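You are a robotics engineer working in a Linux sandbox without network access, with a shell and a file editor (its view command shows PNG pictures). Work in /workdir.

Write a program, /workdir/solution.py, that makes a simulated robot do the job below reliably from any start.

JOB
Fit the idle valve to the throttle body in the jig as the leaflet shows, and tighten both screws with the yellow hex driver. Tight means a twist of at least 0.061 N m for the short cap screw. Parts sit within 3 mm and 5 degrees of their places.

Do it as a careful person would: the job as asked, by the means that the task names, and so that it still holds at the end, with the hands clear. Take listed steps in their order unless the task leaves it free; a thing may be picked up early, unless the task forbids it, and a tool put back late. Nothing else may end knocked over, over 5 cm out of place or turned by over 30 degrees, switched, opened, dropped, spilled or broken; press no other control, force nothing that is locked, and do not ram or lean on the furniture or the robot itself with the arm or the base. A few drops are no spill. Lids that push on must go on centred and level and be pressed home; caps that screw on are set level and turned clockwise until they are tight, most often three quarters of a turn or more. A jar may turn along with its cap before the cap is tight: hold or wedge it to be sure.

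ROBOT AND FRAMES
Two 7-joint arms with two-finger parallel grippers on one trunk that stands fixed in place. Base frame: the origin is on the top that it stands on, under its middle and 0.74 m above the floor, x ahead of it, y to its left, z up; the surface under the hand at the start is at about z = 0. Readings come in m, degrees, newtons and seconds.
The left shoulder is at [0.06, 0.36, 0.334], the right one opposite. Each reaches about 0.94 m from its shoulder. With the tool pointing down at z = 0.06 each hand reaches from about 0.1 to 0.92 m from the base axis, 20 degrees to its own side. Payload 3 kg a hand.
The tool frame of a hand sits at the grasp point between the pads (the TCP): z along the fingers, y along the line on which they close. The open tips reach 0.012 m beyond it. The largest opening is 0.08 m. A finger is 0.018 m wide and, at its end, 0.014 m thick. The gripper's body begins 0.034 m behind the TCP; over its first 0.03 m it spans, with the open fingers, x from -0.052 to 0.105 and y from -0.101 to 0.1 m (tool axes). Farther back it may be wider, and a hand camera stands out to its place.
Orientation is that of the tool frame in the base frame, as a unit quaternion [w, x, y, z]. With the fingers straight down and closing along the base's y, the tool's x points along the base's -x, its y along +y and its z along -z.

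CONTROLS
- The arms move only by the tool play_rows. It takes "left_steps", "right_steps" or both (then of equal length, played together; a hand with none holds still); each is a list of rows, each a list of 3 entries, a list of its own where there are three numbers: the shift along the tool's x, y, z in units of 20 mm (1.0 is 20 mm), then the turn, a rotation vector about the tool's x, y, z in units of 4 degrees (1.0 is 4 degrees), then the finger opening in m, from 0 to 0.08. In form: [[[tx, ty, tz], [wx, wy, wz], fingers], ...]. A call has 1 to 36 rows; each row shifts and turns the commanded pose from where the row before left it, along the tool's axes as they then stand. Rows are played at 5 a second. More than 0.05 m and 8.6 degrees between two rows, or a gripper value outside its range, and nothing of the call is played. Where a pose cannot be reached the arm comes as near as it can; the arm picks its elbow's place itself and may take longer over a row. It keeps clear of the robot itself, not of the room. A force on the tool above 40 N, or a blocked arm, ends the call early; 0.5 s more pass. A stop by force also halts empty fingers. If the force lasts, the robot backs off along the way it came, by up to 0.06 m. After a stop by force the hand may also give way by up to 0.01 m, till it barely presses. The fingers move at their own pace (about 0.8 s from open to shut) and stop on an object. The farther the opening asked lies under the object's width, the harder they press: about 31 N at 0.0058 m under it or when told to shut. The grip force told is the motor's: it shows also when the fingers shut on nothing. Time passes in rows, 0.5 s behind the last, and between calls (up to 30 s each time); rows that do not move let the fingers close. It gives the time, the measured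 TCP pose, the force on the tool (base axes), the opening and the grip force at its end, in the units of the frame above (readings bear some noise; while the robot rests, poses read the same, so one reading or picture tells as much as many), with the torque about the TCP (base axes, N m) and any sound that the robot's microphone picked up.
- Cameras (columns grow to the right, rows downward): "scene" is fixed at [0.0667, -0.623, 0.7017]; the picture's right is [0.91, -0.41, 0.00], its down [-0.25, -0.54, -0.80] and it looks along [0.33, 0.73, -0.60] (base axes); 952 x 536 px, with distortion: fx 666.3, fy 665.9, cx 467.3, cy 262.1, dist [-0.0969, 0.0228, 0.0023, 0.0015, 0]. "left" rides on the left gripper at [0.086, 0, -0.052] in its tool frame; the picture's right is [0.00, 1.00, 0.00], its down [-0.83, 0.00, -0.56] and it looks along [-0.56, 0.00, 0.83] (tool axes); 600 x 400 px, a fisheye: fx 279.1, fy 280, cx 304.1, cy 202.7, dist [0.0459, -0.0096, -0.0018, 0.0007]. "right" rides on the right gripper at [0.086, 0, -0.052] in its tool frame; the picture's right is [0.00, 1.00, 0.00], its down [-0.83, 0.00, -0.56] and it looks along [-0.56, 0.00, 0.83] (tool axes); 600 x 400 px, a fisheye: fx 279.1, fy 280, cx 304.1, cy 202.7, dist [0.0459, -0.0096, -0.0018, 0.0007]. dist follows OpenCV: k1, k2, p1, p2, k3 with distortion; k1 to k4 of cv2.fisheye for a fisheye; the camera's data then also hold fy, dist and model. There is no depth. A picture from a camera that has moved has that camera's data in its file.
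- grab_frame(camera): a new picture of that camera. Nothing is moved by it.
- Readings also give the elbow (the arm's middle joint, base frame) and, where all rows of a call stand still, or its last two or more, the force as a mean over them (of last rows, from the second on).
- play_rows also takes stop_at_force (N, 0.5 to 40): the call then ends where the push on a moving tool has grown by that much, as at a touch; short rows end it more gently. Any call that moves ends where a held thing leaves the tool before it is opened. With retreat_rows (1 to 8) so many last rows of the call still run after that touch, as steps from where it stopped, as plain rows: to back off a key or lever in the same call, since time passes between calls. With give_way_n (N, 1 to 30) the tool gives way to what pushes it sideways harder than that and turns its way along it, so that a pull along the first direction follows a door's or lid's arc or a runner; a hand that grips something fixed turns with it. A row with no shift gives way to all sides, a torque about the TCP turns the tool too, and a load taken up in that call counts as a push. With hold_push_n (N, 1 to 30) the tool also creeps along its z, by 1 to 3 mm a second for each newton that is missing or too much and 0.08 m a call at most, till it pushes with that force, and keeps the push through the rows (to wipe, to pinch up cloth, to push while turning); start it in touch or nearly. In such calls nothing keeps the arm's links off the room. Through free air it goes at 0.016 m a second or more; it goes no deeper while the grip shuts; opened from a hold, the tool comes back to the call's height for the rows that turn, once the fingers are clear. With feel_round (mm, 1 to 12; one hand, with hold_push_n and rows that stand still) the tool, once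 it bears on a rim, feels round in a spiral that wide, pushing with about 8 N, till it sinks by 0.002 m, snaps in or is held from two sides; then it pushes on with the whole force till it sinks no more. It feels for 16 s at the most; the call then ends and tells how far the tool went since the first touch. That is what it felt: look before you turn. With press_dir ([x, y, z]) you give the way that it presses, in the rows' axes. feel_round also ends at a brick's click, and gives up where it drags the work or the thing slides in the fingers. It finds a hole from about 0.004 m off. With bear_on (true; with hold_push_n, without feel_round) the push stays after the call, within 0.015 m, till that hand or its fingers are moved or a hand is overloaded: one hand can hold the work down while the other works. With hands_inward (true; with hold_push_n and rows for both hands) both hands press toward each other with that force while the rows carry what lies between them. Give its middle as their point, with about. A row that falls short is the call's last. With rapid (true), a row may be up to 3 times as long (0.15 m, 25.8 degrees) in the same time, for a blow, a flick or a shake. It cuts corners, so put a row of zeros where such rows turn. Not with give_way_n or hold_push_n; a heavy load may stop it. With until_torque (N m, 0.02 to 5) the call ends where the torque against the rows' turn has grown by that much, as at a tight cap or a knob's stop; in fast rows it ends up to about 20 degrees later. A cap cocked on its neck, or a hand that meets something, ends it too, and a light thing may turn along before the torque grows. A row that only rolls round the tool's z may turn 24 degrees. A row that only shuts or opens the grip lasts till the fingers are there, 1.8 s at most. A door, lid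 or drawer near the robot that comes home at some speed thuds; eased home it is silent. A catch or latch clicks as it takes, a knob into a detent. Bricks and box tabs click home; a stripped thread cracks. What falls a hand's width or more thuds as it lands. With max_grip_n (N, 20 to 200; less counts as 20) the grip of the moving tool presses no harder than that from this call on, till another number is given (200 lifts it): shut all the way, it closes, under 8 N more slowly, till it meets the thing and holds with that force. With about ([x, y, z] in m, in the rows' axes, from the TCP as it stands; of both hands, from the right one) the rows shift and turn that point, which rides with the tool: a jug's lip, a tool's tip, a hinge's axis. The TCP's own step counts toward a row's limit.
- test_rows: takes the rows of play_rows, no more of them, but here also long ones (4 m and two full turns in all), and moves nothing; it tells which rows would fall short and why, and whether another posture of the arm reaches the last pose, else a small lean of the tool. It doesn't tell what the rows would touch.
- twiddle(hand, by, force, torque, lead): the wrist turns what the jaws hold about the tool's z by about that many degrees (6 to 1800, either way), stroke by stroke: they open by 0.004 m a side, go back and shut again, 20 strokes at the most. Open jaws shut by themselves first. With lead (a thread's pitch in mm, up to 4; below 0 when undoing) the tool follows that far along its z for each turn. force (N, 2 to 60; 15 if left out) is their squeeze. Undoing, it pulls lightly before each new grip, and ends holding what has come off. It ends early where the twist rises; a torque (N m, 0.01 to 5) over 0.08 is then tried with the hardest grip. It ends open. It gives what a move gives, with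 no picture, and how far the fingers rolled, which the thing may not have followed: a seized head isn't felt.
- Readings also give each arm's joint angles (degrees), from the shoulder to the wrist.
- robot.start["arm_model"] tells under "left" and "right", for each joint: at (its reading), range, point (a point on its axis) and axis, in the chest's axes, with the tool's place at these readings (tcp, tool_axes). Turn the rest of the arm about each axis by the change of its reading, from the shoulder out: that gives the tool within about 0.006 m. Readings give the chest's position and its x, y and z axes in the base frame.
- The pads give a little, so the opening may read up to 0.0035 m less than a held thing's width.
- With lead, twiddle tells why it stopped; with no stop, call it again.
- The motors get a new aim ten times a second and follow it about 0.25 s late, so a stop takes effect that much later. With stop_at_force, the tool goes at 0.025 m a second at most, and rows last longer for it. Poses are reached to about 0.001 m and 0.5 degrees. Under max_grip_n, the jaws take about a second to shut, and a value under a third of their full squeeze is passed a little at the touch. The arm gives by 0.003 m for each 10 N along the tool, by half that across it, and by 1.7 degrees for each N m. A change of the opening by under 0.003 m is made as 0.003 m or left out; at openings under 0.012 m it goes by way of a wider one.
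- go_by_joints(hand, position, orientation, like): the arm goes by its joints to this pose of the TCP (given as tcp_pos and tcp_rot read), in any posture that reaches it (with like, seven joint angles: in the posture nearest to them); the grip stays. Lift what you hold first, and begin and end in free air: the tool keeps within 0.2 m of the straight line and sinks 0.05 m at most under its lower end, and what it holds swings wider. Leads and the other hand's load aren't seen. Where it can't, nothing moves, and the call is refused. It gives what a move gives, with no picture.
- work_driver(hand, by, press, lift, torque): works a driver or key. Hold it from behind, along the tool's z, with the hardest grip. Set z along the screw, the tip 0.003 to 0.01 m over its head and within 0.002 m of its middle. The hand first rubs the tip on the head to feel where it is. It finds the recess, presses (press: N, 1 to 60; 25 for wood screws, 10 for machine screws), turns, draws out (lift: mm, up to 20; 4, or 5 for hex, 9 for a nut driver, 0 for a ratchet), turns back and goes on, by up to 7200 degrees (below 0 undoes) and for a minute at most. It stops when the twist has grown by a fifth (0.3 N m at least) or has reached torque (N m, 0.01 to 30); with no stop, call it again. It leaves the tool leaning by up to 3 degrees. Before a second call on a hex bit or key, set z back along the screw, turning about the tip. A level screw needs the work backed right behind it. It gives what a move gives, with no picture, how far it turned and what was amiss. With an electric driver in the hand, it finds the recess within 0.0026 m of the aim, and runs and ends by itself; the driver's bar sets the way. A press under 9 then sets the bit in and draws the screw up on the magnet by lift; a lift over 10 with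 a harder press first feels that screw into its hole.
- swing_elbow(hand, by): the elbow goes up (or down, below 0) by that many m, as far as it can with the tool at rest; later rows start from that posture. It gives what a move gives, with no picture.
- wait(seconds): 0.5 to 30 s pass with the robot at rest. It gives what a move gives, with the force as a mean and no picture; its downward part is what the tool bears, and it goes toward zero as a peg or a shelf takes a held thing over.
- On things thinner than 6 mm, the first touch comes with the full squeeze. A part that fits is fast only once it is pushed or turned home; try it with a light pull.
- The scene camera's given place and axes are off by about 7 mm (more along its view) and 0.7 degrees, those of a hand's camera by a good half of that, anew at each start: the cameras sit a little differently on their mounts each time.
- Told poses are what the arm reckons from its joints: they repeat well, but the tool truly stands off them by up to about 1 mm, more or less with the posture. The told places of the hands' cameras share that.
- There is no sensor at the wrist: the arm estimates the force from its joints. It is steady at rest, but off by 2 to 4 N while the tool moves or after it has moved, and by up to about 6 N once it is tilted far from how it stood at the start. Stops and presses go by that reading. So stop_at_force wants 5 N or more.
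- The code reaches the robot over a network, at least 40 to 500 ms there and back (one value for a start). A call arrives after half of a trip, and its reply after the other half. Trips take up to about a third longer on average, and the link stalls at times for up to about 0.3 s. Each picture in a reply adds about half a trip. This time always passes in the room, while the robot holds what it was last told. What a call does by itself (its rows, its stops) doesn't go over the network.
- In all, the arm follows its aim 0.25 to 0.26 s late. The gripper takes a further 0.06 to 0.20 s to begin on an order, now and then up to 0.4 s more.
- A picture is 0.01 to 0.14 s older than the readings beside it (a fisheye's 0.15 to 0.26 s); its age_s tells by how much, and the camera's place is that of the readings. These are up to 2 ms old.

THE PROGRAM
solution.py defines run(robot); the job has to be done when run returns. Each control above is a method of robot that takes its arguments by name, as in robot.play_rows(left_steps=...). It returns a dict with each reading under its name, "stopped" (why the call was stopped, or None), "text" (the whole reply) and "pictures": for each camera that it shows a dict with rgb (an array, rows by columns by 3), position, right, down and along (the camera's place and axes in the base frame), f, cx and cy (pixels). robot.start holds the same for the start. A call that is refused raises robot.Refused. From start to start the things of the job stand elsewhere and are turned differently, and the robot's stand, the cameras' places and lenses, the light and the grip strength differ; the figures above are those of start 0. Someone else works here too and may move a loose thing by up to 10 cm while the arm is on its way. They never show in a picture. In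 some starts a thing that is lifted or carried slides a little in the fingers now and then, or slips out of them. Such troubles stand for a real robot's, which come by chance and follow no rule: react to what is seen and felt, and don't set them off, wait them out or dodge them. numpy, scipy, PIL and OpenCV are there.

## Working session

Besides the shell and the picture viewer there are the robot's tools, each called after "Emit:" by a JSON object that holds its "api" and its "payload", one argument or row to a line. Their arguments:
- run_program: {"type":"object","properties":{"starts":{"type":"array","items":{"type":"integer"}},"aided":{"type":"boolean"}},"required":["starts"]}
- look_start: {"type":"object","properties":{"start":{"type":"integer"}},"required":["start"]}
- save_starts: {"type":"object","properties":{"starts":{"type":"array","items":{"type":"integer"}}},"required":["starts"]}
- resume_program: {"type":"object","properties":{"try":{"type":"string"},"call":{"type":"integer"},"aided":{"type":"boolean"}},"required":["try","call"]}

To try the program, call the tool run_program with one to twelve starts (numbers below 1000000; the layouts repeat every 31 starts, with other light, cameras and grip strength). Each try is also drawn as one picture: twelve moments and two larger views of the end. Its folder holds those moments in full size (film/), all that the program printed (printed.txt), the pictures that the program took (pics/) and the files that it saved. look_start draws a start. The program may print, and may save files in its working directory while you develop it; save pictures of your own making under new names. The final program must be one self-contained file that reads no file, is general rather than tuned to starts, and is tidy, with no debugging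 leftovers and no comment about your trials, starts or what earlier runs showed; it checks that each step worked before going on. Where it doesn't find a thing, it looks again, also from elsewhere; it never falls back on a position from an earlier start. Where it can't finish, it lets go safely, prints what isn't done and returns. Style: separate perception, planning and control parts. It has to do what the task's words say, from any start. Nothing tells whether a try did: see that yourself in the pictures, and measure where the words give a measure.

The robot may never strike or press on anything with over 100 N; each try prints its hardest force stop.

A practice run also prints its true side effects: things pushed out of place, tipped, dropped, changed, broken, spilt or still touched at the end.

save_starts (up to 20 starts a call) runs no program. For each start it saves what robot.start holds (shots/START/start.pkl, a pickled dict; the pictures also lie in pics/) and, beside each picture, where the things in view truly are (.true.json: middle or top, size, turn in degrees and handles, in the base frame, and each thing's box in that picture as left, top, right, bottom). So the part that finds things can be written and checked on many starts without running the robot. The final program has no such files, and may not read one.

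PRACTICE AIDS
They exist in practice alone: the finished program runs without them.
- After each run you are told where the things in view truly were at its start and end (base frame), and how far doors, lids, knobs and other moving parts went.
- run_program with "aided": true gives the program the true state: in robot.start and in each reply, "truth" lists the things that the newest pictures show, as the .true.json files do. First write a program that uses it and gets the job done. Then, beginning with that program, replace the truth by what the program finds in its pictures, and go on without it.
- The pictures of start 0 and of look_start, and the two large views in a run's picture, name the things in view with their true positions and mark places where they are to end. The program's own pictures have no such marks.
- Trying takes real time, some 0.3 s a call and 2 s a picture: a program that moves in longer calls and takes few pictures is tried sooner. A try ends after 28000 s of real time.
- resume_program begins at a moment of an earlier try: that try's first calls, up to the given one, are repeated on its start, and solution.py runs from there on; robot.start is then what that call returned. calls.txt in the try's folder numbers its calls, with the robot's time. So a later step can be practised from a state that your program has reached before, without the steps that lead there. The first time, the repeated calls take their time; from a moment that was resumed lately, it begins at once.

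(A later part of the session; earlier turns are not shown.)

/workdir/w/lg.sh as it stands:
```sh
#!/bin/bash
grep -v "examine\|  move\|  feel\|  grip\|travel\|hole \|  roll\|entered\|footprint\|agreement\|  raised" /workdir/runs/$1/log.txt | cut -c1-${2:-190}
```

```bash
cd /workdir; sed -n '/^\[c53 /,/^\[c76 /p' runs/033_start48/log.txt | grep -v examine | cut -c1-200; sed -n '/^\[c117 /,/^\[c126 /p;/^\[c202 /,/^\[c209 /p' runs/033_start48/log.txt | grep -v examine | cut -c1-200; sed -n '/^\[c49 /,/^\[c56 /p;/^\[c188 /,/^\[c202 /p' runs/033_start36/log.txt | grep -v examine | cut -c1-200
```

```text
[c53 t136 r178]    hole 0.30
[c53 t136 r178]    hole 0.30
[c53 t136 r178]    hole 0.30
[c53 t136 r178]    hole 0.30
[c53 t136 r178] inspect slide [-77.44 270.87   0.87] ax[ 0.5 -0.1 57.3] x-2 28s
[c53 t136 r183] plan slide ('left', 'cost 3.8', 'open 28', 'grip', array([-16.46,   0.  ,  20.34]), 'lean -42', 'tilt 42', 'pickcost 2.0') 5s
[c54 t144 r187]   grip 28.0 -> 28.5 0.1
[c55 t146 r188]    travel left [234. 245. 137.] cost 2.0 [ 27.  -8.   7. 162.   2.  68.  -1.] off 2 1.2s
[c56 t151 r190]   feel left 0.0  tcp [-75.97 269.86  62.  ] ax[-32.8  20.5 -42.3] x148 err[ 0.05 -0.18  0.03] F[-1.8 -0.7  1.6] gap 28.5
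[c57 t151 r191] last look [ 0.72  0.38 -0.  ] like 0.87
[c59 t155 r193]   feel left 0.0  tcp [-75.47 270.76  39.  ] ax[-32.8  20.5 -42.3] x148 err[0.07 0.39 0.02] F[ 0.3 -2.  -0.8] gap 28.5
[c60 t157 r194]   feel left -0.3  tcp [-75.57 270.06  26.7 ] ax[-32.8  20.5 -42.3] x148 err[-0.03 -0.26 -0.32] F[-0.7 -2.8 -0.1] gap 28.5
[c61 t158 r195] STOP play_rows stopped in row 1 (left hand): the force on the tool passed its limit at 40 N (the readings are from after the stop); the commanded pose is now the measured one
[c61 t158 r195]   raised stopped in row 1 (left hand): the force on the tool passed its limit at 40 N (the readings are from after the stop); the commanded pose is now the measured one
[c62 t161 r198] PRINT Setback with the slide: stopped in row 1 (left hand): the force on the tool passed its limit at 40 N (the readings are from after the stop); the commanded pose is now the measure
[c65 t166 r204]    travel left [300. 520. 380.] cost 1.2 [-30. -51.  -3. 155.  -2.  76. -31.] off 0 5.8s
[c68 t172 r210]    travel left [276. 215.  73.] cost 1.3 [ 15.   4.  13. 160.  16.  46. -68.] off 6 6.1s
[c70 t175 r215]    travel left [212. 163.  79.] cost 1.5 [ 27.   5.  25. 159.  -4.  52. -82.] off 0 2.2s
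[c71 t175 r217] inspect slide None 13s
[c71 t175 r217] PRINT Looking for the slide again.
[c73 t181 r221]    travel left [307. 281. 332.] cost 1.7 [-17. -45.  26. 152.  18.  91.  -4.] off 1 4.3s
[c75 t184 r224] STOP go_by_joints stopped (left hand): the held thing left the tool; the commanded pose is now the measured one
[c75 t184 r224]   raised it slipped out of the fingers
[c75 t184 r224] PRINT Setback with the slide: it slipped out of the fingers
[c76 t186 r226]    travel left [300. 520. 380.] cost 1.2 [-30. -51.  -3. 154.  -2.  76. -31.] off 0 1.2s
[c117 t308 r354] last look [ 0.77  0.45 -0.  ] like 0.62
[c119 t313 r356]   feel left 0.1  tcp [166.05 201.08  26.5 ] ax[  4.6  -2.9 -57. ] x167 err[ 0.43 -0.34  0.11] F[-0.5 -1.1  1.4] gap 33.1
[c120 t315 r357]   feel left -0.3  tcp [165.45 201.29  14.1 ] ax[  4.6  -2.9 -57. ] x167 err[-0.24 -0.15 -0.34] F[-0.9 -2.   1.1] gap 33.1
[c121 t316 r358]   grip 0.0 -> 14.8 31.8
[c122 t318 r360]   move held [157.19 209.22  27.95] ax[ 40.9 -40.    3.7] x46 err[-0.17 -0.38 -0.53] F[-1.3 -2.  -0.2] gap 14.8
[c123 t320 r364]   move held [157.18 210.12 117.97] ax[ 40.9 -40.    3.6] x46 err[-0.18  0.49 -0.53] F[ 0.5 -0.3  1.3] gap 14.8
[c123 t320 r364] seat [171.91 452.67   8.78] ax[ 41.  -39.9   3.6] x46 cost 1.9 0s
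[c124 t323 r367]    travel left [490. 420.  96.] cost 1.9 [ -8.   9.   0. 152.  12.  15. -32.] off 1 3.4s
[c125 t327 r372] STOP play_rows stopped in row 15 (left hand): the held thing left the tool; the commanded pose is now the measured one
[c125 t327 r372]   raised it slipped out of the fingers
[c126 t329 r373] PRINT Setback with the slide: it slipped out of the fingers
[c202 t520 r566] last look [-0.15  0.19  0.  ] like 0.75
[c204 t524 r567]   feel left 0.0  tcp [-195.35  -63.5    71.7 ] ax[-33.  -19.4 -42.6] x-150 err[0.54 0.25 0.03] F[ 0.1 -0.5 -0.3] gap 31.2
[c205 t526 r569]   feel left -0.1  tcp [-195.35  -63.4    59.6 ] ax[-33.  -19.4 -42.6] x-150 err[ 0.56  0.38 -0.11] F[ 1.3  0.9 -0.2] gap 31.2
[c206 t528 r570]   grip 0.0 -> 17.9 31.7
[c207 t530 r572]   move held [-197.28  -64.52   20.95] ax[ 0.2 -0.1 57.3] x30 err[0.59 0.16 0.43] F[ 0.7  1.7 -0.1] gap 17.9
[c208 t533 r575] STOP play_rows stopped in row 7 (right hand): the held thing left the tool; the commanded pose is now the measured one
[c208 t533 r575]   raised it slipped out of the fingers
[c208 t533 r575] PRINT Setback with the motor: it slipped out of the fingers
[c210 t537 r577]    travel right [ 300. -520.  380.] cost 1.3 [-30. -51.  -3. 154.  -3.  76. -31.] off 0 2.4s
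[c210 t537 r577] PRINT Looking for the motor again.
[c211 t539 r579]    travel left [295. 264. 332.] cost 1.6 [-15. -47.  28. 153.  20.  92.  -2.] off 0 1.3s
[c213 t543 r582]    travel left [238.  77. 327.] cost 1.6 [ 72. -25.  -6. 142. -15.  84. -18.] off 3 2.0s
[c215 t547 r585]    travel left [295.  14. 332.] cost 1.4 [ 51. -14.  -2. 133.  15.  75.  44.] off 1 1.5s
[c218 t552 r588]    travel left [300. 520. 380.] cost 1.2 [-30. -51.  -3. 154.  -2.  76. -32.] off 1 2.6s
[c219 t554 r589]    travel right [ 295. -406.  332.] cost 1.1 [-17. -44.   8. 155.   1.  88. -12.] off 1 0.8s
[c221 t556 r592]    travel right [ 238. -229.  327.] cost 2.2 [ 28. -57.  21. 163.  -4.  84. -50.] off 1 1.5s
[c223 t560 r596]    travel right [ 295. -166.  332.] cost 1.2 [ 21. -33.  10. 148.  15.  83.  25.] off 1 1.7s
[c226 t566 r600]    travel right [398.  25. 140.] cost 0.7 [ 36.  22.  16. 118. -15.  63. -63.] off 1 2.8s
[c228 t569 r604]    travel right [264.  72. 140.] cost 1.1 [  42.   11.   28.  137.  -41.   44. -103.] off 1 1.6s
[c230 t574 r609]    travel right [229.  32. 137.] cost 1.5 [ 48.  11.  22. 136. -18.  58.   5.] off 1 2.8s
[c233 t579 r614]    travel right [ 362. -105.  140.] cost 0.6 [ 27.   3.   8. 145.  20.  50. -23.] off 2 2.9s
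[c234 t579 r648] stock [('plate', [240.0, 175.0, 15.0]), ('motor', [57.0, -78.0, 14.0]), ('screw', [358.0, -163.0, 4.0]), ('screw', [387.0, -56.0, 4.0])] 32s
[c236 t610 r662]    travel right [150. -83.  45.] cost 1.8 [ 37.  11.  28. 160.  16.  33.   3.] off 1 13.5s
[c238 t613 r665]    travel right [136.  -7.  36.] cost 1.8 [ 63.  28.   9. 132.   9.  62.  31.] off 1 1.3s
[c239 t613 r667] inspect motor [-223.74  -58.67   18.7 ] ax[-55.5  11.3  -8.5] x-101 19s
[c239 t613 r668] plan motor None 1s
[c239 t613 r677]   raised no hand gets at it
[c239 t613 r677] PRINT Setback with the motor: no hand gets at it
[c243 t633 r687]    travel right [ 300. -520.  380.] cost 1.3 [-30. -51.  -3. 154.  -2.  76. -31.] off 0 10.0s
[c243 t633 r687] PRINT Looking for the motor again.
[c245 t637 r689]    travel left [347. 212. 332.] cost 1.4 [-11. -33.  30. 144.  20.  86.   7.] off 1 1.9s
[c247 t641 r692]    travel left [290.  25. 327.] cost 1.2 [ 14. -18.  45. 132.  -4.  79. -32.] off 1 1.6s
[c249 t644 r695]    travel left [347. -38. 332.] cost 1.2 [ 40.  -2.   8. 120.  16.  76.  43.] off 8 1.6s
[c252 t650 r699]    travel left [300. 520. 380.] cost 1.2 [-30. -51.  -3. 154.  -2.  76. -31.] off 0 2.8s
[c253 t652 r700]    travel right [ 347. -458.  332.] cost 0.6 [-22. -32.   6. 147.  -3.  83. -17.] off 1 1.1s
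[c255 t656 r702]    travel right [ 290. -281.  327.] cost 2.2 [ 28. -54.   7. 164. -17.  80. -53.] off 0 1.4s
[c257 t659 r705]    travel right [ 347. -218.  332.] cost 1.0 [ 12. -29.   9. 145.  11.  83.  16.] off 1 1.5s
[c260 t664 r710]    travel right [398.  25. 140.] cost 0.7 [ 35.  22.  16. 118. -15.  63. -63.] off 2 2.7s
[c262 t668 r714]    travel right [264.  72. 140.] cost 1.1 [  41.   11.   28.  138.  -41.   43. -102.] off 1 1.7s
[c264 t673 r718]    travel right [229.  32. 137.] cost 1.5 [ 48.  11.  23. 135. -18.  58.   5.] off 1 2.1s
[c267 t678 r722]    travel right [ 362. -105.  140.] cost 0.6 [ 27.   3.   8. 146.  20.  50. -23.] off 2 2.6s
[c268 t678 r747] stock [('plate', [240.0, 175.0, 15.0]), ('motor', [57.0, -78.0, 14.0]), ('screw', [358.0, -163.0, 3.0]), ('screw', [386.0, -56.0, 4.0])] 24s
[c270 t706 r760]    travel right [150. -84.  45.] cost 1.8 [ 36.  12.  28. 160.  17.  34.   3.] off 1 12.2s
[c272 t709 r763]    travel right [136.  -7.  36.] cost 1.8 [ 63.  27.   9. 132.   9.  62.  31.] off 1 1.3s
[c273 t709 r765] inspect motor [-223.87  -58.91   18.6 ] ax[-55.5  11.6  -8.4] x-102 18s
[c273 t709 r766] plan motor None 1s
[c273 t709 r774]   raised no hand gets at it
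[c273 t709 r774] PRINT Setback with the motor: no hand gets at it
[c274 t722 r780] END NoneType: None

[c49 t126 r193] last look [-0.62  0.76 -0.  ] like 0.64
[c51 t130 r195]   feel left -0.2  tcp [16.68 61.55 50.52] ax[ -7.4 -26.9 -50.1] x-105 err[-0.04  0.04 -0.12] F[ 1.2 -0.9  0.8] gap 27.8
[c52 t132 r196]   feel left 0.0  tcp [16.78 61.45 38.72] ax[ -7.4 -26.9 -50.1] x-105 err[ 0.07 -0.05  0.07] F[0.6 0.  1.4] gap 27.8
[c53 t133 r196]   grip 0.0 -> 15.4 23.4
[c54 t135 r198]   move held [16.65 62.59 33.18] ax[ 0.4  1.  57.3] x75 err[-0.33 -0.03  0.36] F[ 0.8 -0.1 -0.7] gap 15.4
[c55 t136 r200] STOP play_rows stopped in row 6 (right hand): the held thing left the tool; the commanded pose is now the measured one
[c55 t136 r200]   raised it slipped out of the fingers
[c55 t136 r200] PRINT Setback with the slide: it slipped out of the fingers
[c59 t142 r203]    travel right [ 300. -520.  380.] cost 1.2 [-30. -51.  -3. 154.  -2.  76. -31.] off 0 3.2s
[c59 t142 r203] PRINT Looking for the slide again.
[c60 t144 r204]    travel left [307. 281. 332.] cost 1.1 [  4. -41.   9. 153.   9.  87.   8.] off 0 1.3s
[c62 t147 r206]    travel left [250.  94. 327.] cost 0.9 [ 39. -29.  22. 144.  -6.  81. -31.] off 0 1.0s
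[c64 t149 r208]    travel left [307.  31. 332.] cost 1.0 [ 26. -16.  20. 133.  20.  78.  37.] off 1 1.2s
[c67 t153 r211]    travel left [300. 520. 380.] cost 1.3 [-30. -51.  -3. 154.  -2.  76. -31.] off 0 2.2s
[c68 t155 r212]    travel right [ 307. -389.  332.] cost 1.0 [-12. -42.   6. 154.   1.  88.  -8.] off 1 0.6s
[c70 t157 r214]    travel right [ 250. -212.  327.] cost 1.6 [ 39. -49.  12. 160. -10.  84. -41.] off 0 1.1s
[c72 t160 r216]    travel right [ 307. -149.  332.] cost 1.1 [ 20. -30.  12. 146.  16.  82.  25.] off 0 1.1s
[c74 t164 r220]    travel right [348. -25. 140.] cost 0.8 [ 40.  12.  11. 133. -11.  57. -64.] off 2 1.7s
[c76 t167 r223]    travel right [293. 115. 122.] cost 1.3 [ 57.  29.  10. 108. -10.  71.   2.] off 2 1.5s
[c78 t170 r226]    travel right [212. -38. 142.] cost 1.4 [ 54.  -2.  10. 151.   4.  50.  22.] off 2 1.3s
[c80 t173 r230]    travel right [ 307. -129.  140.] cost 1.1 [ 42.  -4.  -2. 153.   9.  51.  -8.] off 6 1.2s
[c81 t173 r275] stock [('plate', [175.0, 122.0, 16.0]), ('motor', [234.0, 62.0, 14.0]), ('slide', [279.0, -25.0, 19.0]), ('screw', [140.0, -174.0, 4.0]), ('screw', [-67.0, -301.0, 3.0])] 44s
[c82 t206 r289]    travel right [288.  24.  83.] cost 0.7 [ 42.  24.  15. 125.  -0.  61. -69.] off 1 12.4s
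[c84 t209 r293]    travel right [294.   5.  93.] cost 1.3 [ 41.  11.  15. 146.   7.  29. -31.] off 0 1.5s
[c85 t209 r299] LOGERR      ~~~~~^^^^^^^^^^^^^^^^^^^^^^^^^^
  File "solution.py", line 2316, in _exam
                                                          ^^^^^^^^^^^
AttributeError: 'NoneType' object has no attribute 'middle'

[c85 t209 r299]    hole 0.00
[c86 t219 r305]    travel right [292.  10.  91.] cost 1.2 [  40.   28.   14.  120.    4.   73. -124.] off 1 4.7s
[c87 t219 r307]    hole -0.30
[c87 t219 r307]    hole -0.30
[c87 t219 r307]    hole -0.30
[c87 t219 r307] inspect slide [29.46 53.46 19.42] ax[-51.9 -24.2   0.4] x115 32s
[c87 t219 r307] plan slide None 0s
[c87 t219 r325]   raised no hand gets at it
[c87 t219 r325] PRINT Setback with the slide: no hand gets at it
[c90 t243 r337]    travel right [ 300. -520.  380.] cost 1.2 [-30. -51.  -3. 154.  -3.  76. -31.] off 0 11.5s
[c90 t243 r337] PRINT Looking for the slide again.
[c92 t247 r338]    travel left [326. 211. 332.] cost 1.0 [ 14. -32.   9. 147.  12.  84.  18.] off 0 1.6s
[c94 t249 r341]    travel left [269.  24. 327.] cost 0.7 [ 51. -14.  13. 132. -11.  81. -22.] off 0 1.2s
[c96 t252 r343]    travel left [326. -39. 332.] cost 1.0 [ 41.  -4.  10. 122.  17.  76.  44.] off 3 1.4s
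[c99 t256 r346]    travel left [300. 520. 380.] cost 1.3 [-30. -51.  -3. 154.  -2.  76. -32.] off 1 2.6s
[c100 t257 r347]    travel right [ 326. -459.  332.] cost 0.7 [-22. -35.   5. 150.  -4.  85. -18.] off 1 0.8s
[c102 t259 r349]    travel right [ 269. -282.  327.] cost 2.9 [ 23. -60.  14. 166. -11.  82. -58.] off 1 1.3s
[c104 t262 r352]    travel right [ 326. -219.  332.] cost 1.1 [ 13. -33.   9. 148.  12.  84.  16.] off 0 1.6s
[c106 t266 r355]    travel right [348. -25. 140.] cost 0.7 [ 40.  11.  11. 133. -11.  57. -64.] off 2 2.0s
[c108 t269 r360]    travel right [293. 115. 122.] cost 1.3 [ 57.  29.  10. 108. -10.  71.   2.] off 2 1.8s
[c110 t272 r363]    travel right [212. -38. 142.] cost 1.4 [ 54.  -2.  10. 151.   4.  50.  21.] off 2 1.6s
[c112 t275 r366]    travel right [ 307. -129.  140.] cost 1.1 [ 42.  -4.  -2. 153.   9.  51.  -8.] off 6 1.5s
[c113 t275 r402] stock [('plate', [175.0, 123.0, 16.0]), ('motor', [234.0, 62.0, 14.0]), ('slide', [279.0, -25.0, 19.0]), ('screw', [140.0, -174.0, 4.0]), ('screw', [-67.0, -302.0, 3.0])] 35s
[c115 t309 r418]    travel right [288.  24.  82.] cost 0.7 [ 34.  26.  23. 125.  -4.  61. -66.] off 0 15.1s
[c117 t312 r421]    travel right [294.   5.  92.] cost 1.3 [ 36.  12.  19. 146.   5.  29. -30.] off 4 1.5s
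[c118 t312 r429] LOGERR      ~~~~~^^^^^^^^^^^^^^^^^^^^^^^^^^
  File "solution.py", line 2316, in _exam
                                                          ^^^^^^^^^^^
AttributeError: 'NoneType' object has no attribute 'middle'

[c118 t312 r429]    hole 0.00
[c119 t322 r435]    travel right [292.  10.  90.] cost 1.2 [  41.   28.   13.  120.    4.   72. -124.] off 1 4.8s
[c120 t322 r436]    hole -0.30
[c120 t322 r436]    hole -0.30
[c120 t322 r436]    hole -0.30
[c120 t322 r436] inspect slide [28.94 53.48 18.49] ax[-53.3 -20.9   2.5] x111 34s
[c120 t322 r437] plan slide None 1s
[c120 t322 r455]   raised no hand gets at it
[c120 t322 r455] PRINT Setback with the slide: no hand gets at it
[c123 t345 r467]    travel right [ 300. -520.  380.] cost 1.2 [-30. -51.  -3. 155.  -2.  76. -31.] off 0 11.5s
[c123 t345 r467] PRINT Looking for the slide again.
[c124 t348 r468]    travel left [368. 270. 332.] cost 0.7 [  5. -28.   7. 144.   7.  84.   9.] off 0 1.4s
[c126 t350 r470]    travel left [311.  83. 327.] cost 0.7 [ 38. -20.  17. 138. -12.  79. -32.] off 0 1.2s
[c128 t353 r473]    travel left [368.  20. 332.] cost 0.9 [ 27.  -7.  15. 124.  15.  78.  36.] off 3 1.4s
[c131 t357 r476]    travel left [300. 520. 380.] cost 1.3 [-30. -51.  -3. 154.  -2.  76. -31.] off 0 2.2s
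[c132 t359 r477]    travel right [ 368. -400.  332.] cost 0.6 [-12. -30.   6. 145.   0.  84.  -8.] off 1 1.1s
[c134 t362 r479]    travel right [ 311. -223.  327.] cost 1.1 [ 26. -42.  14. 156. -13.  77. -49.] off 0 1.1s
[c136 t364 r482]    travel right [ 368. -160.  332.] cost 0.9 [ 19. -21.   8. 138.  12.  81.  23.] off 2 1.4s
[c138 t368 r485]    travel right [348. -25. 140.] cost 0.7 [ 40.  12.  11. 133. -11.  58. -64.] off 2 1.8s
[c140 t372 r489]    travel right [293. 115. 122.] cost 1.3 [ 57.  29.  10. 108. -10.  71.   2.] off 2 1.9s
[c142 t375 r492]    travel right [212. -38. 142.] cost 1.4 [ 54.  -2.  10. 151.   4.  50.  22.] off 2 1.5s
[c144 t378 r496]    travel right [ 307. -129.  140.] cost 1.1 [ 42.  -4.  -2. 153.   8.  51.  -8.] off 6 1.5s
[c145 t378 r530] stock [('plate', [175.0, 123.0, 15.0]), ('motor', [234.0, 62.0, 14.0]), ('slide', [278.0, -25.0, 19.0]), ('screw', [140.0, -174.0, 4.0]), ('screw', [-70.0, -302.0, 3.0])] 34s
[c147 t412 r547]    travel right [288.  24.  82.] cost 0.7 [ 42.  24.  15. 125.   0.  61. -69.] off 1 15.2s
[c149 t414 r551]    travel right [294.   5.  93.] cost 1.3 [ 41.  11.  15. 146.   7.  29. -31.] off 0 1.5s
[c150 t414 r558] LOGERR      ~~~~~^^^^^^^^^^^^^^^^^^^^^^^^^^
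  File "solution.py", line 2316, in _exam
                                                          ^^^^^^^^^^^
AttributeError: 'NoneType' object has no attribute 'middle'

[c150 t414 r558]    hole 0.00
[c151 t424 r564]    travel right [292.  10.  92.] cost 1.2 [  41.   27.   13.  120.    4.   73. -124.] off 1 4.6s
[c152 t424 r565]    hole -0.30
[c152 t424 r565]    hole -0.30
[c152 t424 r565]    hole -0.30
[c152 t424 r565] inspect slide [29.5  53.34 20.54] ax[-52.  -24.1  -1.6] x115 34s
[c152 t424 r565] plan slide None 0s
[c152 t424 r582]   raised no hand gets at it
[c152 t424 r582] PRINT Setback with the slide: no hand gets at it
[c155 t448 r594]    travel right [ 300. -520.  380.] cost 1.2 [-30. -51.  -3. 154.  -2.  76. -31.] off 0 12.0s
[c155 t448 r594] PRINT Looking for the slide again.
[c156 t451 r596]    travel left [295. 264. 332.] cost 1.2 [  7. -42.   9. 154.  11.  88.  10.] off 0 1.4s
[c158 t453 r598]    travel left [238.  77. 327.] cost 1.1 [ 59. -25.   6. 143. -12.  82. -22.] off 1 1.4s
[c160 t456 r601]    travel left [295.  14. 332.] cost 1.0 [ 44. -15.   5. 133.  17.  75.  43.] off 1 1.5s
[c163 t461 r604]    travel left [300. 520. 380.] cost 1.3 [-30. -51.  -3. 154.  -2.  76. -31.] off 0 2.6s
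[c164 t463 r605]    travel right [ 295. -406.  332.] cost 1.1 [-17. -45.   7. 156.   1.  88. -13.] off 1 1.2s
[c166 t465 r608]    travel right [ 238. -229.  327.] cost 2.2 [ 29. -57.  21. 163.  -4.  85. -50.] off 1 1.4s
[c168 t468 r611]    travel right [ 295. -166.  332.] cost 1.2 [ 21. -34.  10. 148.  15.  83.  25.] off 1 1.6s
[c170 t472 r615]    travel right [348. -25. 140.] cost 0.8 [ 41.  11.  11. 133. -11.  57. -64.] off 1 2.0s
[c172 t475 r619]    travel right [293. 115. 122.] cost 1.3 [ 57.  29.   9. 108. -10.  72.   1.] off 2 1.9s
[c174 t478 r623]    travel right [212. -38. 142.] cost 1.4 [ 54.  -2.  10. 151.   4.  49.  21.] off 2 1.6s
[c176 t481 r626]    travel right [ 307. -129.  140.] cost 1.1 [ 43.  -4.  -2. 153.   8.  51.  -7.] off 7 1.4s
[c177 t481 r662] stock [('plate', [175.0, 123.0, 16.0]), ('motor', [234.0, 62.0, 14.0]), ('slide', [278.0, -25.0, 20.0]), ('screw', [140.0, -174.0, 4.0]), ('screw', [-65.0, -300.0, 3.0])] 35s
[c179 t515 r678]    travel right [288.  25.  83.] cost 0.7 [ 34.  26.  23. 125.  -4.  61. -66.] off 0 14.7s
[c181 t518 r681]    travel right [294.   5.  93.] cost 1.3 [ 36.  12.  19. 146.   5.  29. -30.] off 4 1.3s
[c182 t518 r687] LOGERR      ~~~~~^^^^^^^^^^^^^^^^^^^^^^^^^^
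  File "solution.py", line 2316, in _exam
                                                          ^^^^^^^^^^^
AttributeError: 'NoneType' object has no attribute 'middle'

[c182 t518 r687]    hole 0.00
[c183 t528 r693]    travel right [292.  10.  91.] cost 1.2 [  40.   27.   14.  120.    4.   73. -124.] off 1 4.6s
[c184 t528 r694]    hole -0.30
[c184 t528 r694]    hole -0.30
[c184 t528 r694]    hole -0.30
[c184 t528 r694] inspect slide [29.6  53.45 20.27] ax[-52.1 -23.7  -1.2] x114 32s
[c184 t528 r694] plan slide None 0s
[c184 t528 r713] PRINT Moving the slide to the open table first.
[c184 t528 r713] plan slide ('right', 'cost 12.2', 'open 59', 'grip', array([2.02, 9.37, 6.94]), 'lean 119', 'tilt 27', 'pickcost 12.2') 19s
[c185 t546 r721]   grip 58.6 -> 58.3 0.2
[c186 t549 r723]    travel right [268. -14. 137.] cost 12.2 [  35.   10.   26.  137.  -12.   60. -186.] off 4 1.5s
[c187 t553 r725]   feel left 0.2  tcp [ 8.17 59.66 62.62] ax[ -6.1 -24.8 -51.3] x76 err[-0.01 -0.35  0.21] F[ 0.7 -0.2  1.7] gap 58.3
[c188 t553 r726] last look [ 0.01  0.5  -0.  ] like 0.47
[c188 t553 r726] last look [ 0.01  0.5  -0.  ] like 0.47
[c190 t556 r727]   feel left 0.1  tcp [ 8.27 59.86 39.52] ax[ -6.1 -24.8 -51.3] x76 err[ 0.15 -0.47  0.05] F[ 0.2 -0.3  2.2] gap 58.3
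[c190 t556 r727]   feel left 0.1  tcp [ 8.27 59.86 39.52] ax[ -6.1 -24.8 -51.3] x76 err[ 0.15 -0.47  0.05] F[ 0.2 -0.3  2.2] gap 58.3
[c191 t558 r729]   feel left 0.1  tcp [ 8.28 60.26 27.52] ax[ -6.1 -24.8 -51.3] x76 err[ 0.07 -0.06  0.12] F[ 0.1 -0.1  2.2] gap 58.3
[c191 t558 r729]   feel left 0.1  tcp [ 8.28 60.26 27.52] ax[ -6.1 -24.8 -51.3] x76 err[ 0.07 -0.06  0.12] F[ 0.1 -0.1  2.2] gap 58.3
[c192 t559 r729]   grip 0.0 -> 26.1 23.3
[c192 t559 r729]   grip 0.0 -> 26.1 23.3
[c193 t561 r731]   move held [17.7  57.62 39.32] ax[-52.2 -23.6  -1.6] x114 err[ 0.73  0.7  -0.97] F[ 4.   3.4 -5.8] gap 14.8
[c193 t561 r731]   move held [17.7  57.62 39.32] ax[-52.2 -23.6  -1.6] x114 err[ 0.73  0.7  -0.97] F[ 4.   3.4 -5.8] gap 14.8
[c194 t564 r733]   move held [ 17.08  56.19 130.21] ax[-52.2 -23.6  -1.4] x114 err[ 0.12 -0.7  -0.14] F[ 1.2 -1.5 -1.3] gap 14.8
[c194 t564 r733]   move held [ 17.08  56.19 130.21] ax[-52.2 -23.6  -1.4] x114 err[ 0.12 -0.7  -0.14] F[ 1.2 -1.5 -1.3] gap 14.8
[c194 t564 r733] seat [203.31 300.34   9.13] ax[57.  -5.5 -1.2] x-96 cost 2.9 0s
[c194 t564 r733] seat [203.31 300.34   9.13] ax[57.  -5.5 -1.2] x-96 cost 2.9 0s
[c196 t570 r739]    travel right [469. 219.  97.] cost 2.9 [ 71.  41. -15. 108.  23.   7.  -7.] off 2 6.0s
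[c196 t570 r739]    travel right [469. 219.  97.] cost 2.9 [ 71.  41. -15. 108.  23.   7.  -7.] off 2 6.0s
[c197 t573 r743]   feel left -0.1  held [203.71 299.72  24.  ] ax[57.  -5.7 -1.2] x-96 err[ 0.4  -0.64 -0.09] F[ 0.  -0.7  2.1] gap 14.8
[c197 t573 r743]   feel left -0.1  held [203.71 299.72  24.  ] ax[57.  -5.7 -1.2] x-96 err[ 0.4  -0.64 -0.09] F[ 0.  -0.7  2.1] gap 14.8
[c198 t575 r744]   feel left 13.8 STOPPED held [203.71 300.32  22.9 ] ax[57.  -5.7 -1.2] x-96 err[ 0.39 -0.04  0.  ] F[ 0.1 -1.3  3.1] gap 14.8
[c198 t575 r744]   feel left 13.8 STOPPED held [203.71 300.32  22.9 ] ax[57.  -5.7 -1.2] x-96 err[ 0.39 -0.04  0.  ] F[ 0.1 -1.3  3.1] gap 14.8
[c199 t577 r746]   grip 23.8 -> 23.8 0.1
[c199 t577 r746]   grip 23.8 -> 23.8 0.1
[c205 t589 r753]    travel right [ 300. -520.  380.] cost 1.2 [-30. -51.  -3. 154.  -2.  76. -31.] off 0 4.5s
[c205 t589 r753]    travel right [ 300. -520.  380.] cost 1.2 [-30. -51.  -3. 154.  -2.  76. -31.] off 0 4.5s
[c207 t593 r755]    travel left [484. 200.  99.] cost 0.7 [   9.   16.   10.  135.    4.   45. -102.] off 1 2.1s
[c207 t593 r755]    travel left [484. 200.  99.] cost 0.7 [   9.   16.   10.  135.    4.   45. -102.] off 1 2.1s
[c209 t597 r758]    travel left [501. 246.  97.] cost 0.9 [  6.  12.   8. 146.  49.  23. -42.] off 1 1.8s
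[c209 t597 r758]    travel left [501. 246.  97.] cost 0.9 [  6.  12.   8. 146.  49.  23. -42.] off 1 1.8s
[c210 t597 r759]    hole 0.30
[c210 t597 r759]    hole 0.30
[c210 t597 r759]    hole 0.30
[c210 t597 r759]    hole 0.30
[c210 t597 r759]    hole 0.30
[c210 t597 r759]    hole 0.30
[c210 t597 r759]    hole 0.30
[c210 t597 r759]    hole 0.30
[c210 t597 r759] inspect slide [213.62 297.6   23.22] ax[  0.1  -0.5 -57.3] x0 12s
[c210 t597 r759] inspect slide [213.62 297.6   23.22] ax[  0.1  -0.5 -57.3] x0 12s
[c210 t597 r760] plan slide None 0s
[c210 t597 r760] plan slide None 0s
[c210 t597 r760] plan slide None 0s
[c210 t597 r760] plan slide None 0s
[c210 t597 r760]   raised no hand gets at it
[c210 t597 r760]   raised no hand gets at it
[c210 t597 r760] PRINT Setback with the slide: no hand gets at it
[c210 t597 r760] PRINT Setback with the slide: no hand gets at it
[c212 t602 r762]    travel left [300. 520. 380.] cost 1.3 [-30. -51.  -4. 155.  -3.  76. -31.] off 0 2.5s
[c212 t602 r762]    travel left [300. 520. 380.] cost 1.3 [-30. -51.  -4. 155.  -3.  76. -31.] off 0 2.5s
[c212 t602 r762] PRINT Looking for the slide again.
[c212 t602 r762] PRINT Looking for the slide again.
[c214 t605 r764]    travel left [347. 212. 332.] cost 0.9 [ 14. -29.   8. 145.  11.  83.  17.] off 0 1.6s
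[c214 t605 r764]    travel left [347. 212. 332.] cost 0.9 [ 14. -29.   8. 145.  11.  83.  17.] off 0 1.6s
[c216 t607 r766]    travel left [290.  25. 327.] cost 0.7 [ 51. -12.  11. 131. -13.  81. -24.] off 0 1.2s
[c216 t607 r766]    travel left [290.  25. 327.] cost 0.7 [ 51. -12.  11. 131. -13.  81. -24.] off 0 1.2s
[c218 t610 r769]    travel left [347. -38. 332.] cost 1.0 [ 41.  -2.   7. 120.  16.  76.  43.] off 3 1.3s
[c218 t610 r769]    travel left [347. -38. 332.] cost 1.0 [ 41.  -2.   7. 120.  16.  76.  43.] off 3 1.3s
[c221 t614 r772]    travel left [300. 520. 380.] cost 1.3 [-30. -51.  -3. 155.  -3.  76. -31.] off 0 2.1s
[c221 t614 r772]    travel left [300. 520. 380.] cost 1.3 [-30. -51.  -3. 155.  -3.  76. -31.] off 0 2.1s
[c222 t616 r773]    travel right [ 347. -458.  332.] cost 0.6 [-22. -32.   6. 147.  -3.  84. -17.] off 1 1.0s
[c222 t616 r773]    travel right [ 347. -458.  332.] cost 0.6 [-22. -32.   6. 147.  -3.  84. -17.] off 1 1.0s
[c224 t619 r775]    travel right [ 290. -281.  327.] cost 2.2 [ 29. -54.   7. 164. -17.  80. -53.] off 0 1.3s
[c224 t619 r775]    travel right [ 290. -281.  327.] cost 2.2 [ 29. -54.   7. 164. -17.  80. -53.] off 0 1.3s
[c226 t622 r777]    travel right [ 347. -218.  332.] cost 1.0 [ 12. -29.   9. 145.  11.  83.  16.] off 1 1.3s
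[c226 t622 r777]    travel right [ 347. -218.  332.] cost 1.0 [ 12. -29.   9. 145.  11.  83.  16.] off 1 1.3s
[c228 t625 r780]    travel right [348. -25. 140.] cost 0.7 [ 41.  11.  10. 133. -11.  57. -64.] off 1 1.9s
[c228 t625 r780]    travel right [348. -25. 140.] cost 0.7 [ 41.  11.  10. 133. -11.  57. -64.] off 1 1.9s
[c230 t629 r784]    travel right [293. 115. 122.] cost 1.3 [ 58.  29.   9. 108. -10.  71.   2.] off 1 1.5s
[c230 t629 r784]    travel right [293. 115. 122.] cost 1.3 [ 58.  29.   9. 108. -10.  71.   2.] off 1 1.5s
[c232 t632 r786]    travel right [212. -38. 142.] cost 1.5 [ 54.  -2.   9. 151.   4.  50.  22.] off 2 1.3s
[c232 t632 r786]    travel right [212. -38. 142.] cost 1.5 [ 54.  -2.   9. 151.   4.  50.  22.] off 2 1.3s
[c234 t634 r789]    travel right [ 307. -129.  140.] cost 1.2 [ 43.  -4.  -2. 153.   8.  51.  -7.] off 7 1.2s
[c234 t634 r789]    travel right [ 307. -129.  140.] cost 1.2 [ 43.  -4.  -2. 153.   8.  51.  -7.] off 7 1.2s
[c235 t634 r819] stock [('plate', [175.0, 123.0, 15.0]), ('motor', [234.0, 62.0, 14.0]), ('slide', [474.0, 223.0, 12.0]), ('screw', [140.0, -174.0, 4.0]), ('screw', [-66.0, -300.0, 3.0])] 29s
[c235 t634 r819] stock [('plate', [175.0, 123.0, 15.0]), ('motor', [234.0, 62.0, 14.0]), ('slide', [474.0, 223.0, 12.0]), ('screw', [140.0, -174.0, 4.0]), ('screw', [-66.0, -300.0, 3.0])] 29s
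[c237 t667 r834]    travel right [ 300. -520.  380.] cost 1.2 [-30. -51.  -3. 154.  -2.  76. -31.] off 0 14.7s
[c237 t667 r834]    travel right [ 300. -520.  380.] cost 1.2 [-30. -51.  -3. 154.  -2.  76. -31.] off 0 14.7s
[c239 t672 r837]    travel left [483. 198.  89.] cost 0.7 [   8.   17.   11.  135.    3.   44. -101.] off 1 2.2s
[c239 t672 r837]    travel left [483. 198.  89.] cost 0.7 [   8.   17.   11.  135.    3.   44. -101.] off 1 2.2s
[c241 t676 r840]    travel left [499. 244.  86.] cost 1.0 [  5.  14.  10. 146.  50.  21. -43.] off 2 1.7s
[c241 t676 r840]    travel left [499. 244.  86.] cost 1.0 [  5.  14.  10. 146.  50.  21. -43.] off 2 1.7s
[c242 t676 r841]    hole 0.30
[c242 t676 r841]    hole 0.30
[c242 t676 r841]    hole 0.30
[c242 t676 r841]    hole 0.30
[c242 t676 r841]    hole 0.30
[c242 t676 r841]    hole 0.30
[c242 t676 r841]    hole 0.30
[c242 t676 r841]    hole 0.30
[c242 t676 r841] inspect slide [213.58 297.46  23.79] ax[  0.   -0.4 -57.3] x1 22s
[c242 t676 r841] inspect slide [213.58 297.46  23.79] ax[  0.   -0.4 -57.3] x1 22s
[c242 t676 r842] plan slide None 0s
[c242 t676 r842] plan slide None 0s
[c242 t676 r842] plan slide None 0s
[c242 t676 r842] plan slide None 0s
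[c242 t676 r842]   raised no hand gets at it
[c242 t676 r842]   raised no hand gets at it
[c242 t676 r842] PRINT Setback with the slide: no hand gets at it
[c242 t676 r842] PRINT Setback with the slide: no hand gets at it
[c243 t679 r843] END NoneType: None
[c243 t679 r843] END NoneType: None
```

```bash
cd /workdir; grep "REFUSED\|plan screw (\|inspect screw\|last look\|grip 0.0" runs/033_start39/log.txt | tail -n +9 | cut -c1-175 | awk 'NR<8 || NR>26'; grep -c REFUSED runs/033_start39/log.txt
```

```text
[c183 t416 r472] last look [-1.18 -0.59 -0.  ] like 0.51
[c187 t424 r476]   grip 0.0 -> 19.4 42.9
[c205 t461 r511] inspect screw [-106.54   42.13    2.86] ax[-28.7  48.9   8.4] x-150 11s
[c205 t461 r515] plan screw ('right', 'cost 6.1', 'open 20', 'grip', array([18.2 ,  0.  , 15.26]), 'lean 70', 'tilt 12', 'pickcost 1.1') 4s
[c215 t486 r530] last look [ 0.23  0.58 -0.  ] like 0.57
[c219 t493 r534]   grip 0.0 -> 6.7 42.9
[c261 t578 r611] REFUSED right [44.7, -63.2, 14.5, 107.5, 30.0, 43.8, 78.5] [56.2, -55.1, 39.3, 98.1, 40.8, 45.2, 84.6] other [-30.0, -51.0, -3.0, 154.0, -3.0, 76.0, -31.0] [ 
[c347 t781 r778] REFUSED right [49.6, -45.3, 82.7, 163.5, 34.2, 77.3, -9.7] [63.9, -33.7, 81.4, 166.8, 41.8, 84.5, -17.4] other [-29.0, -51.0, -4.0, 154.0, -3.0, 76.0, -31.0] 
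[c350 t786 r781] REFUSED right [61.1, -31.1, 82.1, 152.3, 39.6, 43.4, 5.3] [63.9, -33.7, 81.4, 166.8, 41.8, 84.5, -17.4] other [-29.0, -51.0, -4.0, 154.0, -3.0, 76.0, -31.0] [
[c370 t831 r812] inspect screw [-400.24 -305.79    2.06] ax[-56.9  -4.4   5.1] x-86 23s
[c370 t831 r820] plan screw ('right', 'cost 14.8', 'open 15', 'grip', array([-0.94,  0.14, 21.89]), 'lean 35', 'tilt 50', 'pickcost 14.8') 8s
[c372 t846 r826] REFUSED right [106.4, -27.2, 64.3, 159.7, 25.9, 75.3, -30.4] [98.0, -75.9, 98.7, 166.8, 48.7, 94.6, -71.6] other [-29.0, -51.0, -4.0, 154.0, -3.0, 76.0, -31.0
[c375 t852 r830] REFUSED right [95.5, -75.1, 76.6, 156.7, 27.0, 104.5, -72.1] [98.0, -75.9, 98.7, 166.8, 48.7, 94.6, -71.6] other [-29.0, -51.0, -4.0, 154.0, -3.0, 76.0, -31.0
[c378 t857 r832] REFUSED right [95.5, -75.1, 76.7, 156.5, 26.9, 104.6, -71.6] [98.0, -75.9, 98.7, 166.8, 48.7, 94.6, -71.6] other [-29.0, -51.0, -4.0, 154.0, -3.0, 76.0, -31.0
[c381 t862 r835] REFUSED right [95.7, -75.0, 76.9, 156.6, 26.9, 104.5, -71.9] [98.0, -75.9, 98.7, 166.8, 48.7, 94.6, -71.6] other [-29.0, -51.0, -4.0, 154.0, -3.0, 76.0, -31.0
[c398 t896 r859] inspect screw [-399.94 -306.36    2.25] ax[-56.8  -5.3   5.6] x-85 16s
[c398 t896 r868] plan screw ('right', 'cost 12.8', 'open 73', 'grip', array([-5.09, -9.8 , 13.88]), 'lean 25', 'tilt 49', 'pickcost 12.8') 9s
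[c401 t912 r876] REFUSED right [61.8, -34.0, 74.1, 158.6, 33.5, 91.0, -15.8] [64.6, -37.2, 82.0, 166.9, 44.2, 86.3, -19.2] other [-29.0, -51.0, -4.0, 154.0, -3.0, 76.0, -31.0]
[c402 t914 r877] REFUSED right [78.9, -43.4, 70.8, 167.1, 47.6, 78.7, -13.5] [64.6, -37.2, 82.0, 166.9, 44.2, 86.3, -19.2] other [-29.0, -51.0, -4.0, 154.0, -3.0, 76.0, -31.0]
[c403 t916 r878] REFUSED right [73.8, -50.2, 92.7, 152.1, 50.4, 48.6, -6.2] [64.6, -37.2, 82.0, 166.9, 44.2, 86.3, -19.2] other [-29.0, -51.0, -4.0, 154.0, -3.0, 76.0, -31.0] 
[c405 t920 r880] REFUSED right [88.8, -58.0, 85.1, 154.3, 55.6, 63.8, -43.3] [64.6, -37.2, 82.0, 166.9, 44.2, 86.3, -19.2] other [-29.0, -51.0, -4.0, 154.0, -3.0, 76.0, -31.0]
[c422 t956 r909] inspect screw [-400.18 -306.25    1.89] ax[-57.   -4.7   4.1] x-85 21s
[c422 t956 r918] plan screw ('right', 'cost 15.3', 'open 71', 'grip', array([-4.91, -9.62, 14.57]), 'lean 30', 'tilt 49', 'pickcost 15.3') 9s
[c424 t971 r925] REFUSED right [88.3, -13.5, 59.5, 158.9, 25.9, 74.8, -7.7] [63.4, -48.7, 87.1, 165.6, 49.3, 94.0, -26.5] other [-29.0, -51.0, -4.0, 154.0, -3.0, 76.0, -31.0] 
[c427 t976 r927] REFUSED right [58.7, -43.7, 79.4, 157.5, 37.8, 96.4, -22.7] [63.4, -48.7, 87.1, 165.6, 49.3, 94.0, -26.5] other [-29.0, -51.0, -4.0, 154.0, -3.0, 76.0, -31.0]
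[c429 t980 r929] REFUSED right [58.6, -44.1, 79.4, 157.6, 38.3, 96.6, -23.2] [63.4, -48.7, 87.1, 165.6, 49.3, 94.0, -26.5] other [-29.0, -51.0, -4.0, 154.0, -3.0, 76.0, -31.0]
[c430 t982 r931] REFUSED right [63.3, -51.0, 113.1, 150.5, 47.8, 82.4, -24.8] [63.4, -48.7, 87.1, 165.6, 49.3, 94.0, -26.5] other [-29.0, -51.0, -4.0, 154.0, -3.0, 76.0, -31.0
[c443 t1016 r956] REFUSED right [95.1, -24.0, 42.9, 146.4, 9.7, 86.8, -19.4] [102.0, 2.4, 56.4, 165.9, 4.7, 59.3, -42.2] other [-29.0, -51.0, -4.0, 154.0, -3.0, 76.0, -31.0] [
[c449 t1025 r965] inspect screw [-400.09 -306.      1.99] ax[-57.   -4.2   3.6] x-86 23s
[c495 t1128 r1060] inspect screw [ 26.64 152.04   5.51] ax[-57.    6.2   0.4] x-96 21s
[c495 t1128 r1073] plan screw ('right', 'cost 2.6', 'open 36', 'grip', array([-11.84,  -9.63,  10.03]), 'lean -91', 'tilt 2', 'pickcost 2.6') 12s
[c503 t1168 r1093] last look [-0.09 -2.89 -0.  ] like 0.39
[c507 t1176 r1097]   grip 0.0 -> 0.0 33.6
[c517 t1195 r1123] inspect screw [ 26.35 152.1    5.31] ax[-57.    5.4   2.7] x-95 20s
[c517 t1195 r1136] plan screw ('left', 'cost 2.9', 'open 56', 'grip', array([ 6.85, 10.39, 10.36]), 'lean 54', 'tilt 1', 'pickcost 2.9') 13s
[c521 t1228 r1153] last look [0. 0. 0.] like 0.00
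[c525 t1235 r1157]   grip 0.0 -> 0.0 33.6
[c535 t1254 r1181] inspect screw [ 26.75 152.24   5.4 ] ax[-57.    6.    0.4] x-96 18s
[c535 t1254 r1194] plan screw ('right', 'cost 3.6', 'open 47', 'grip', array([12.37,  9.4 , 10.21]), 'lean 89', 'tilt 0', 'pickcost 3.6') 12s
[c543 t1293 r1214] last look [0. 0. 0.] like 0.01
[c547 t1301 r1218]   grip 0.0 -> 0.0 32.9
29
```

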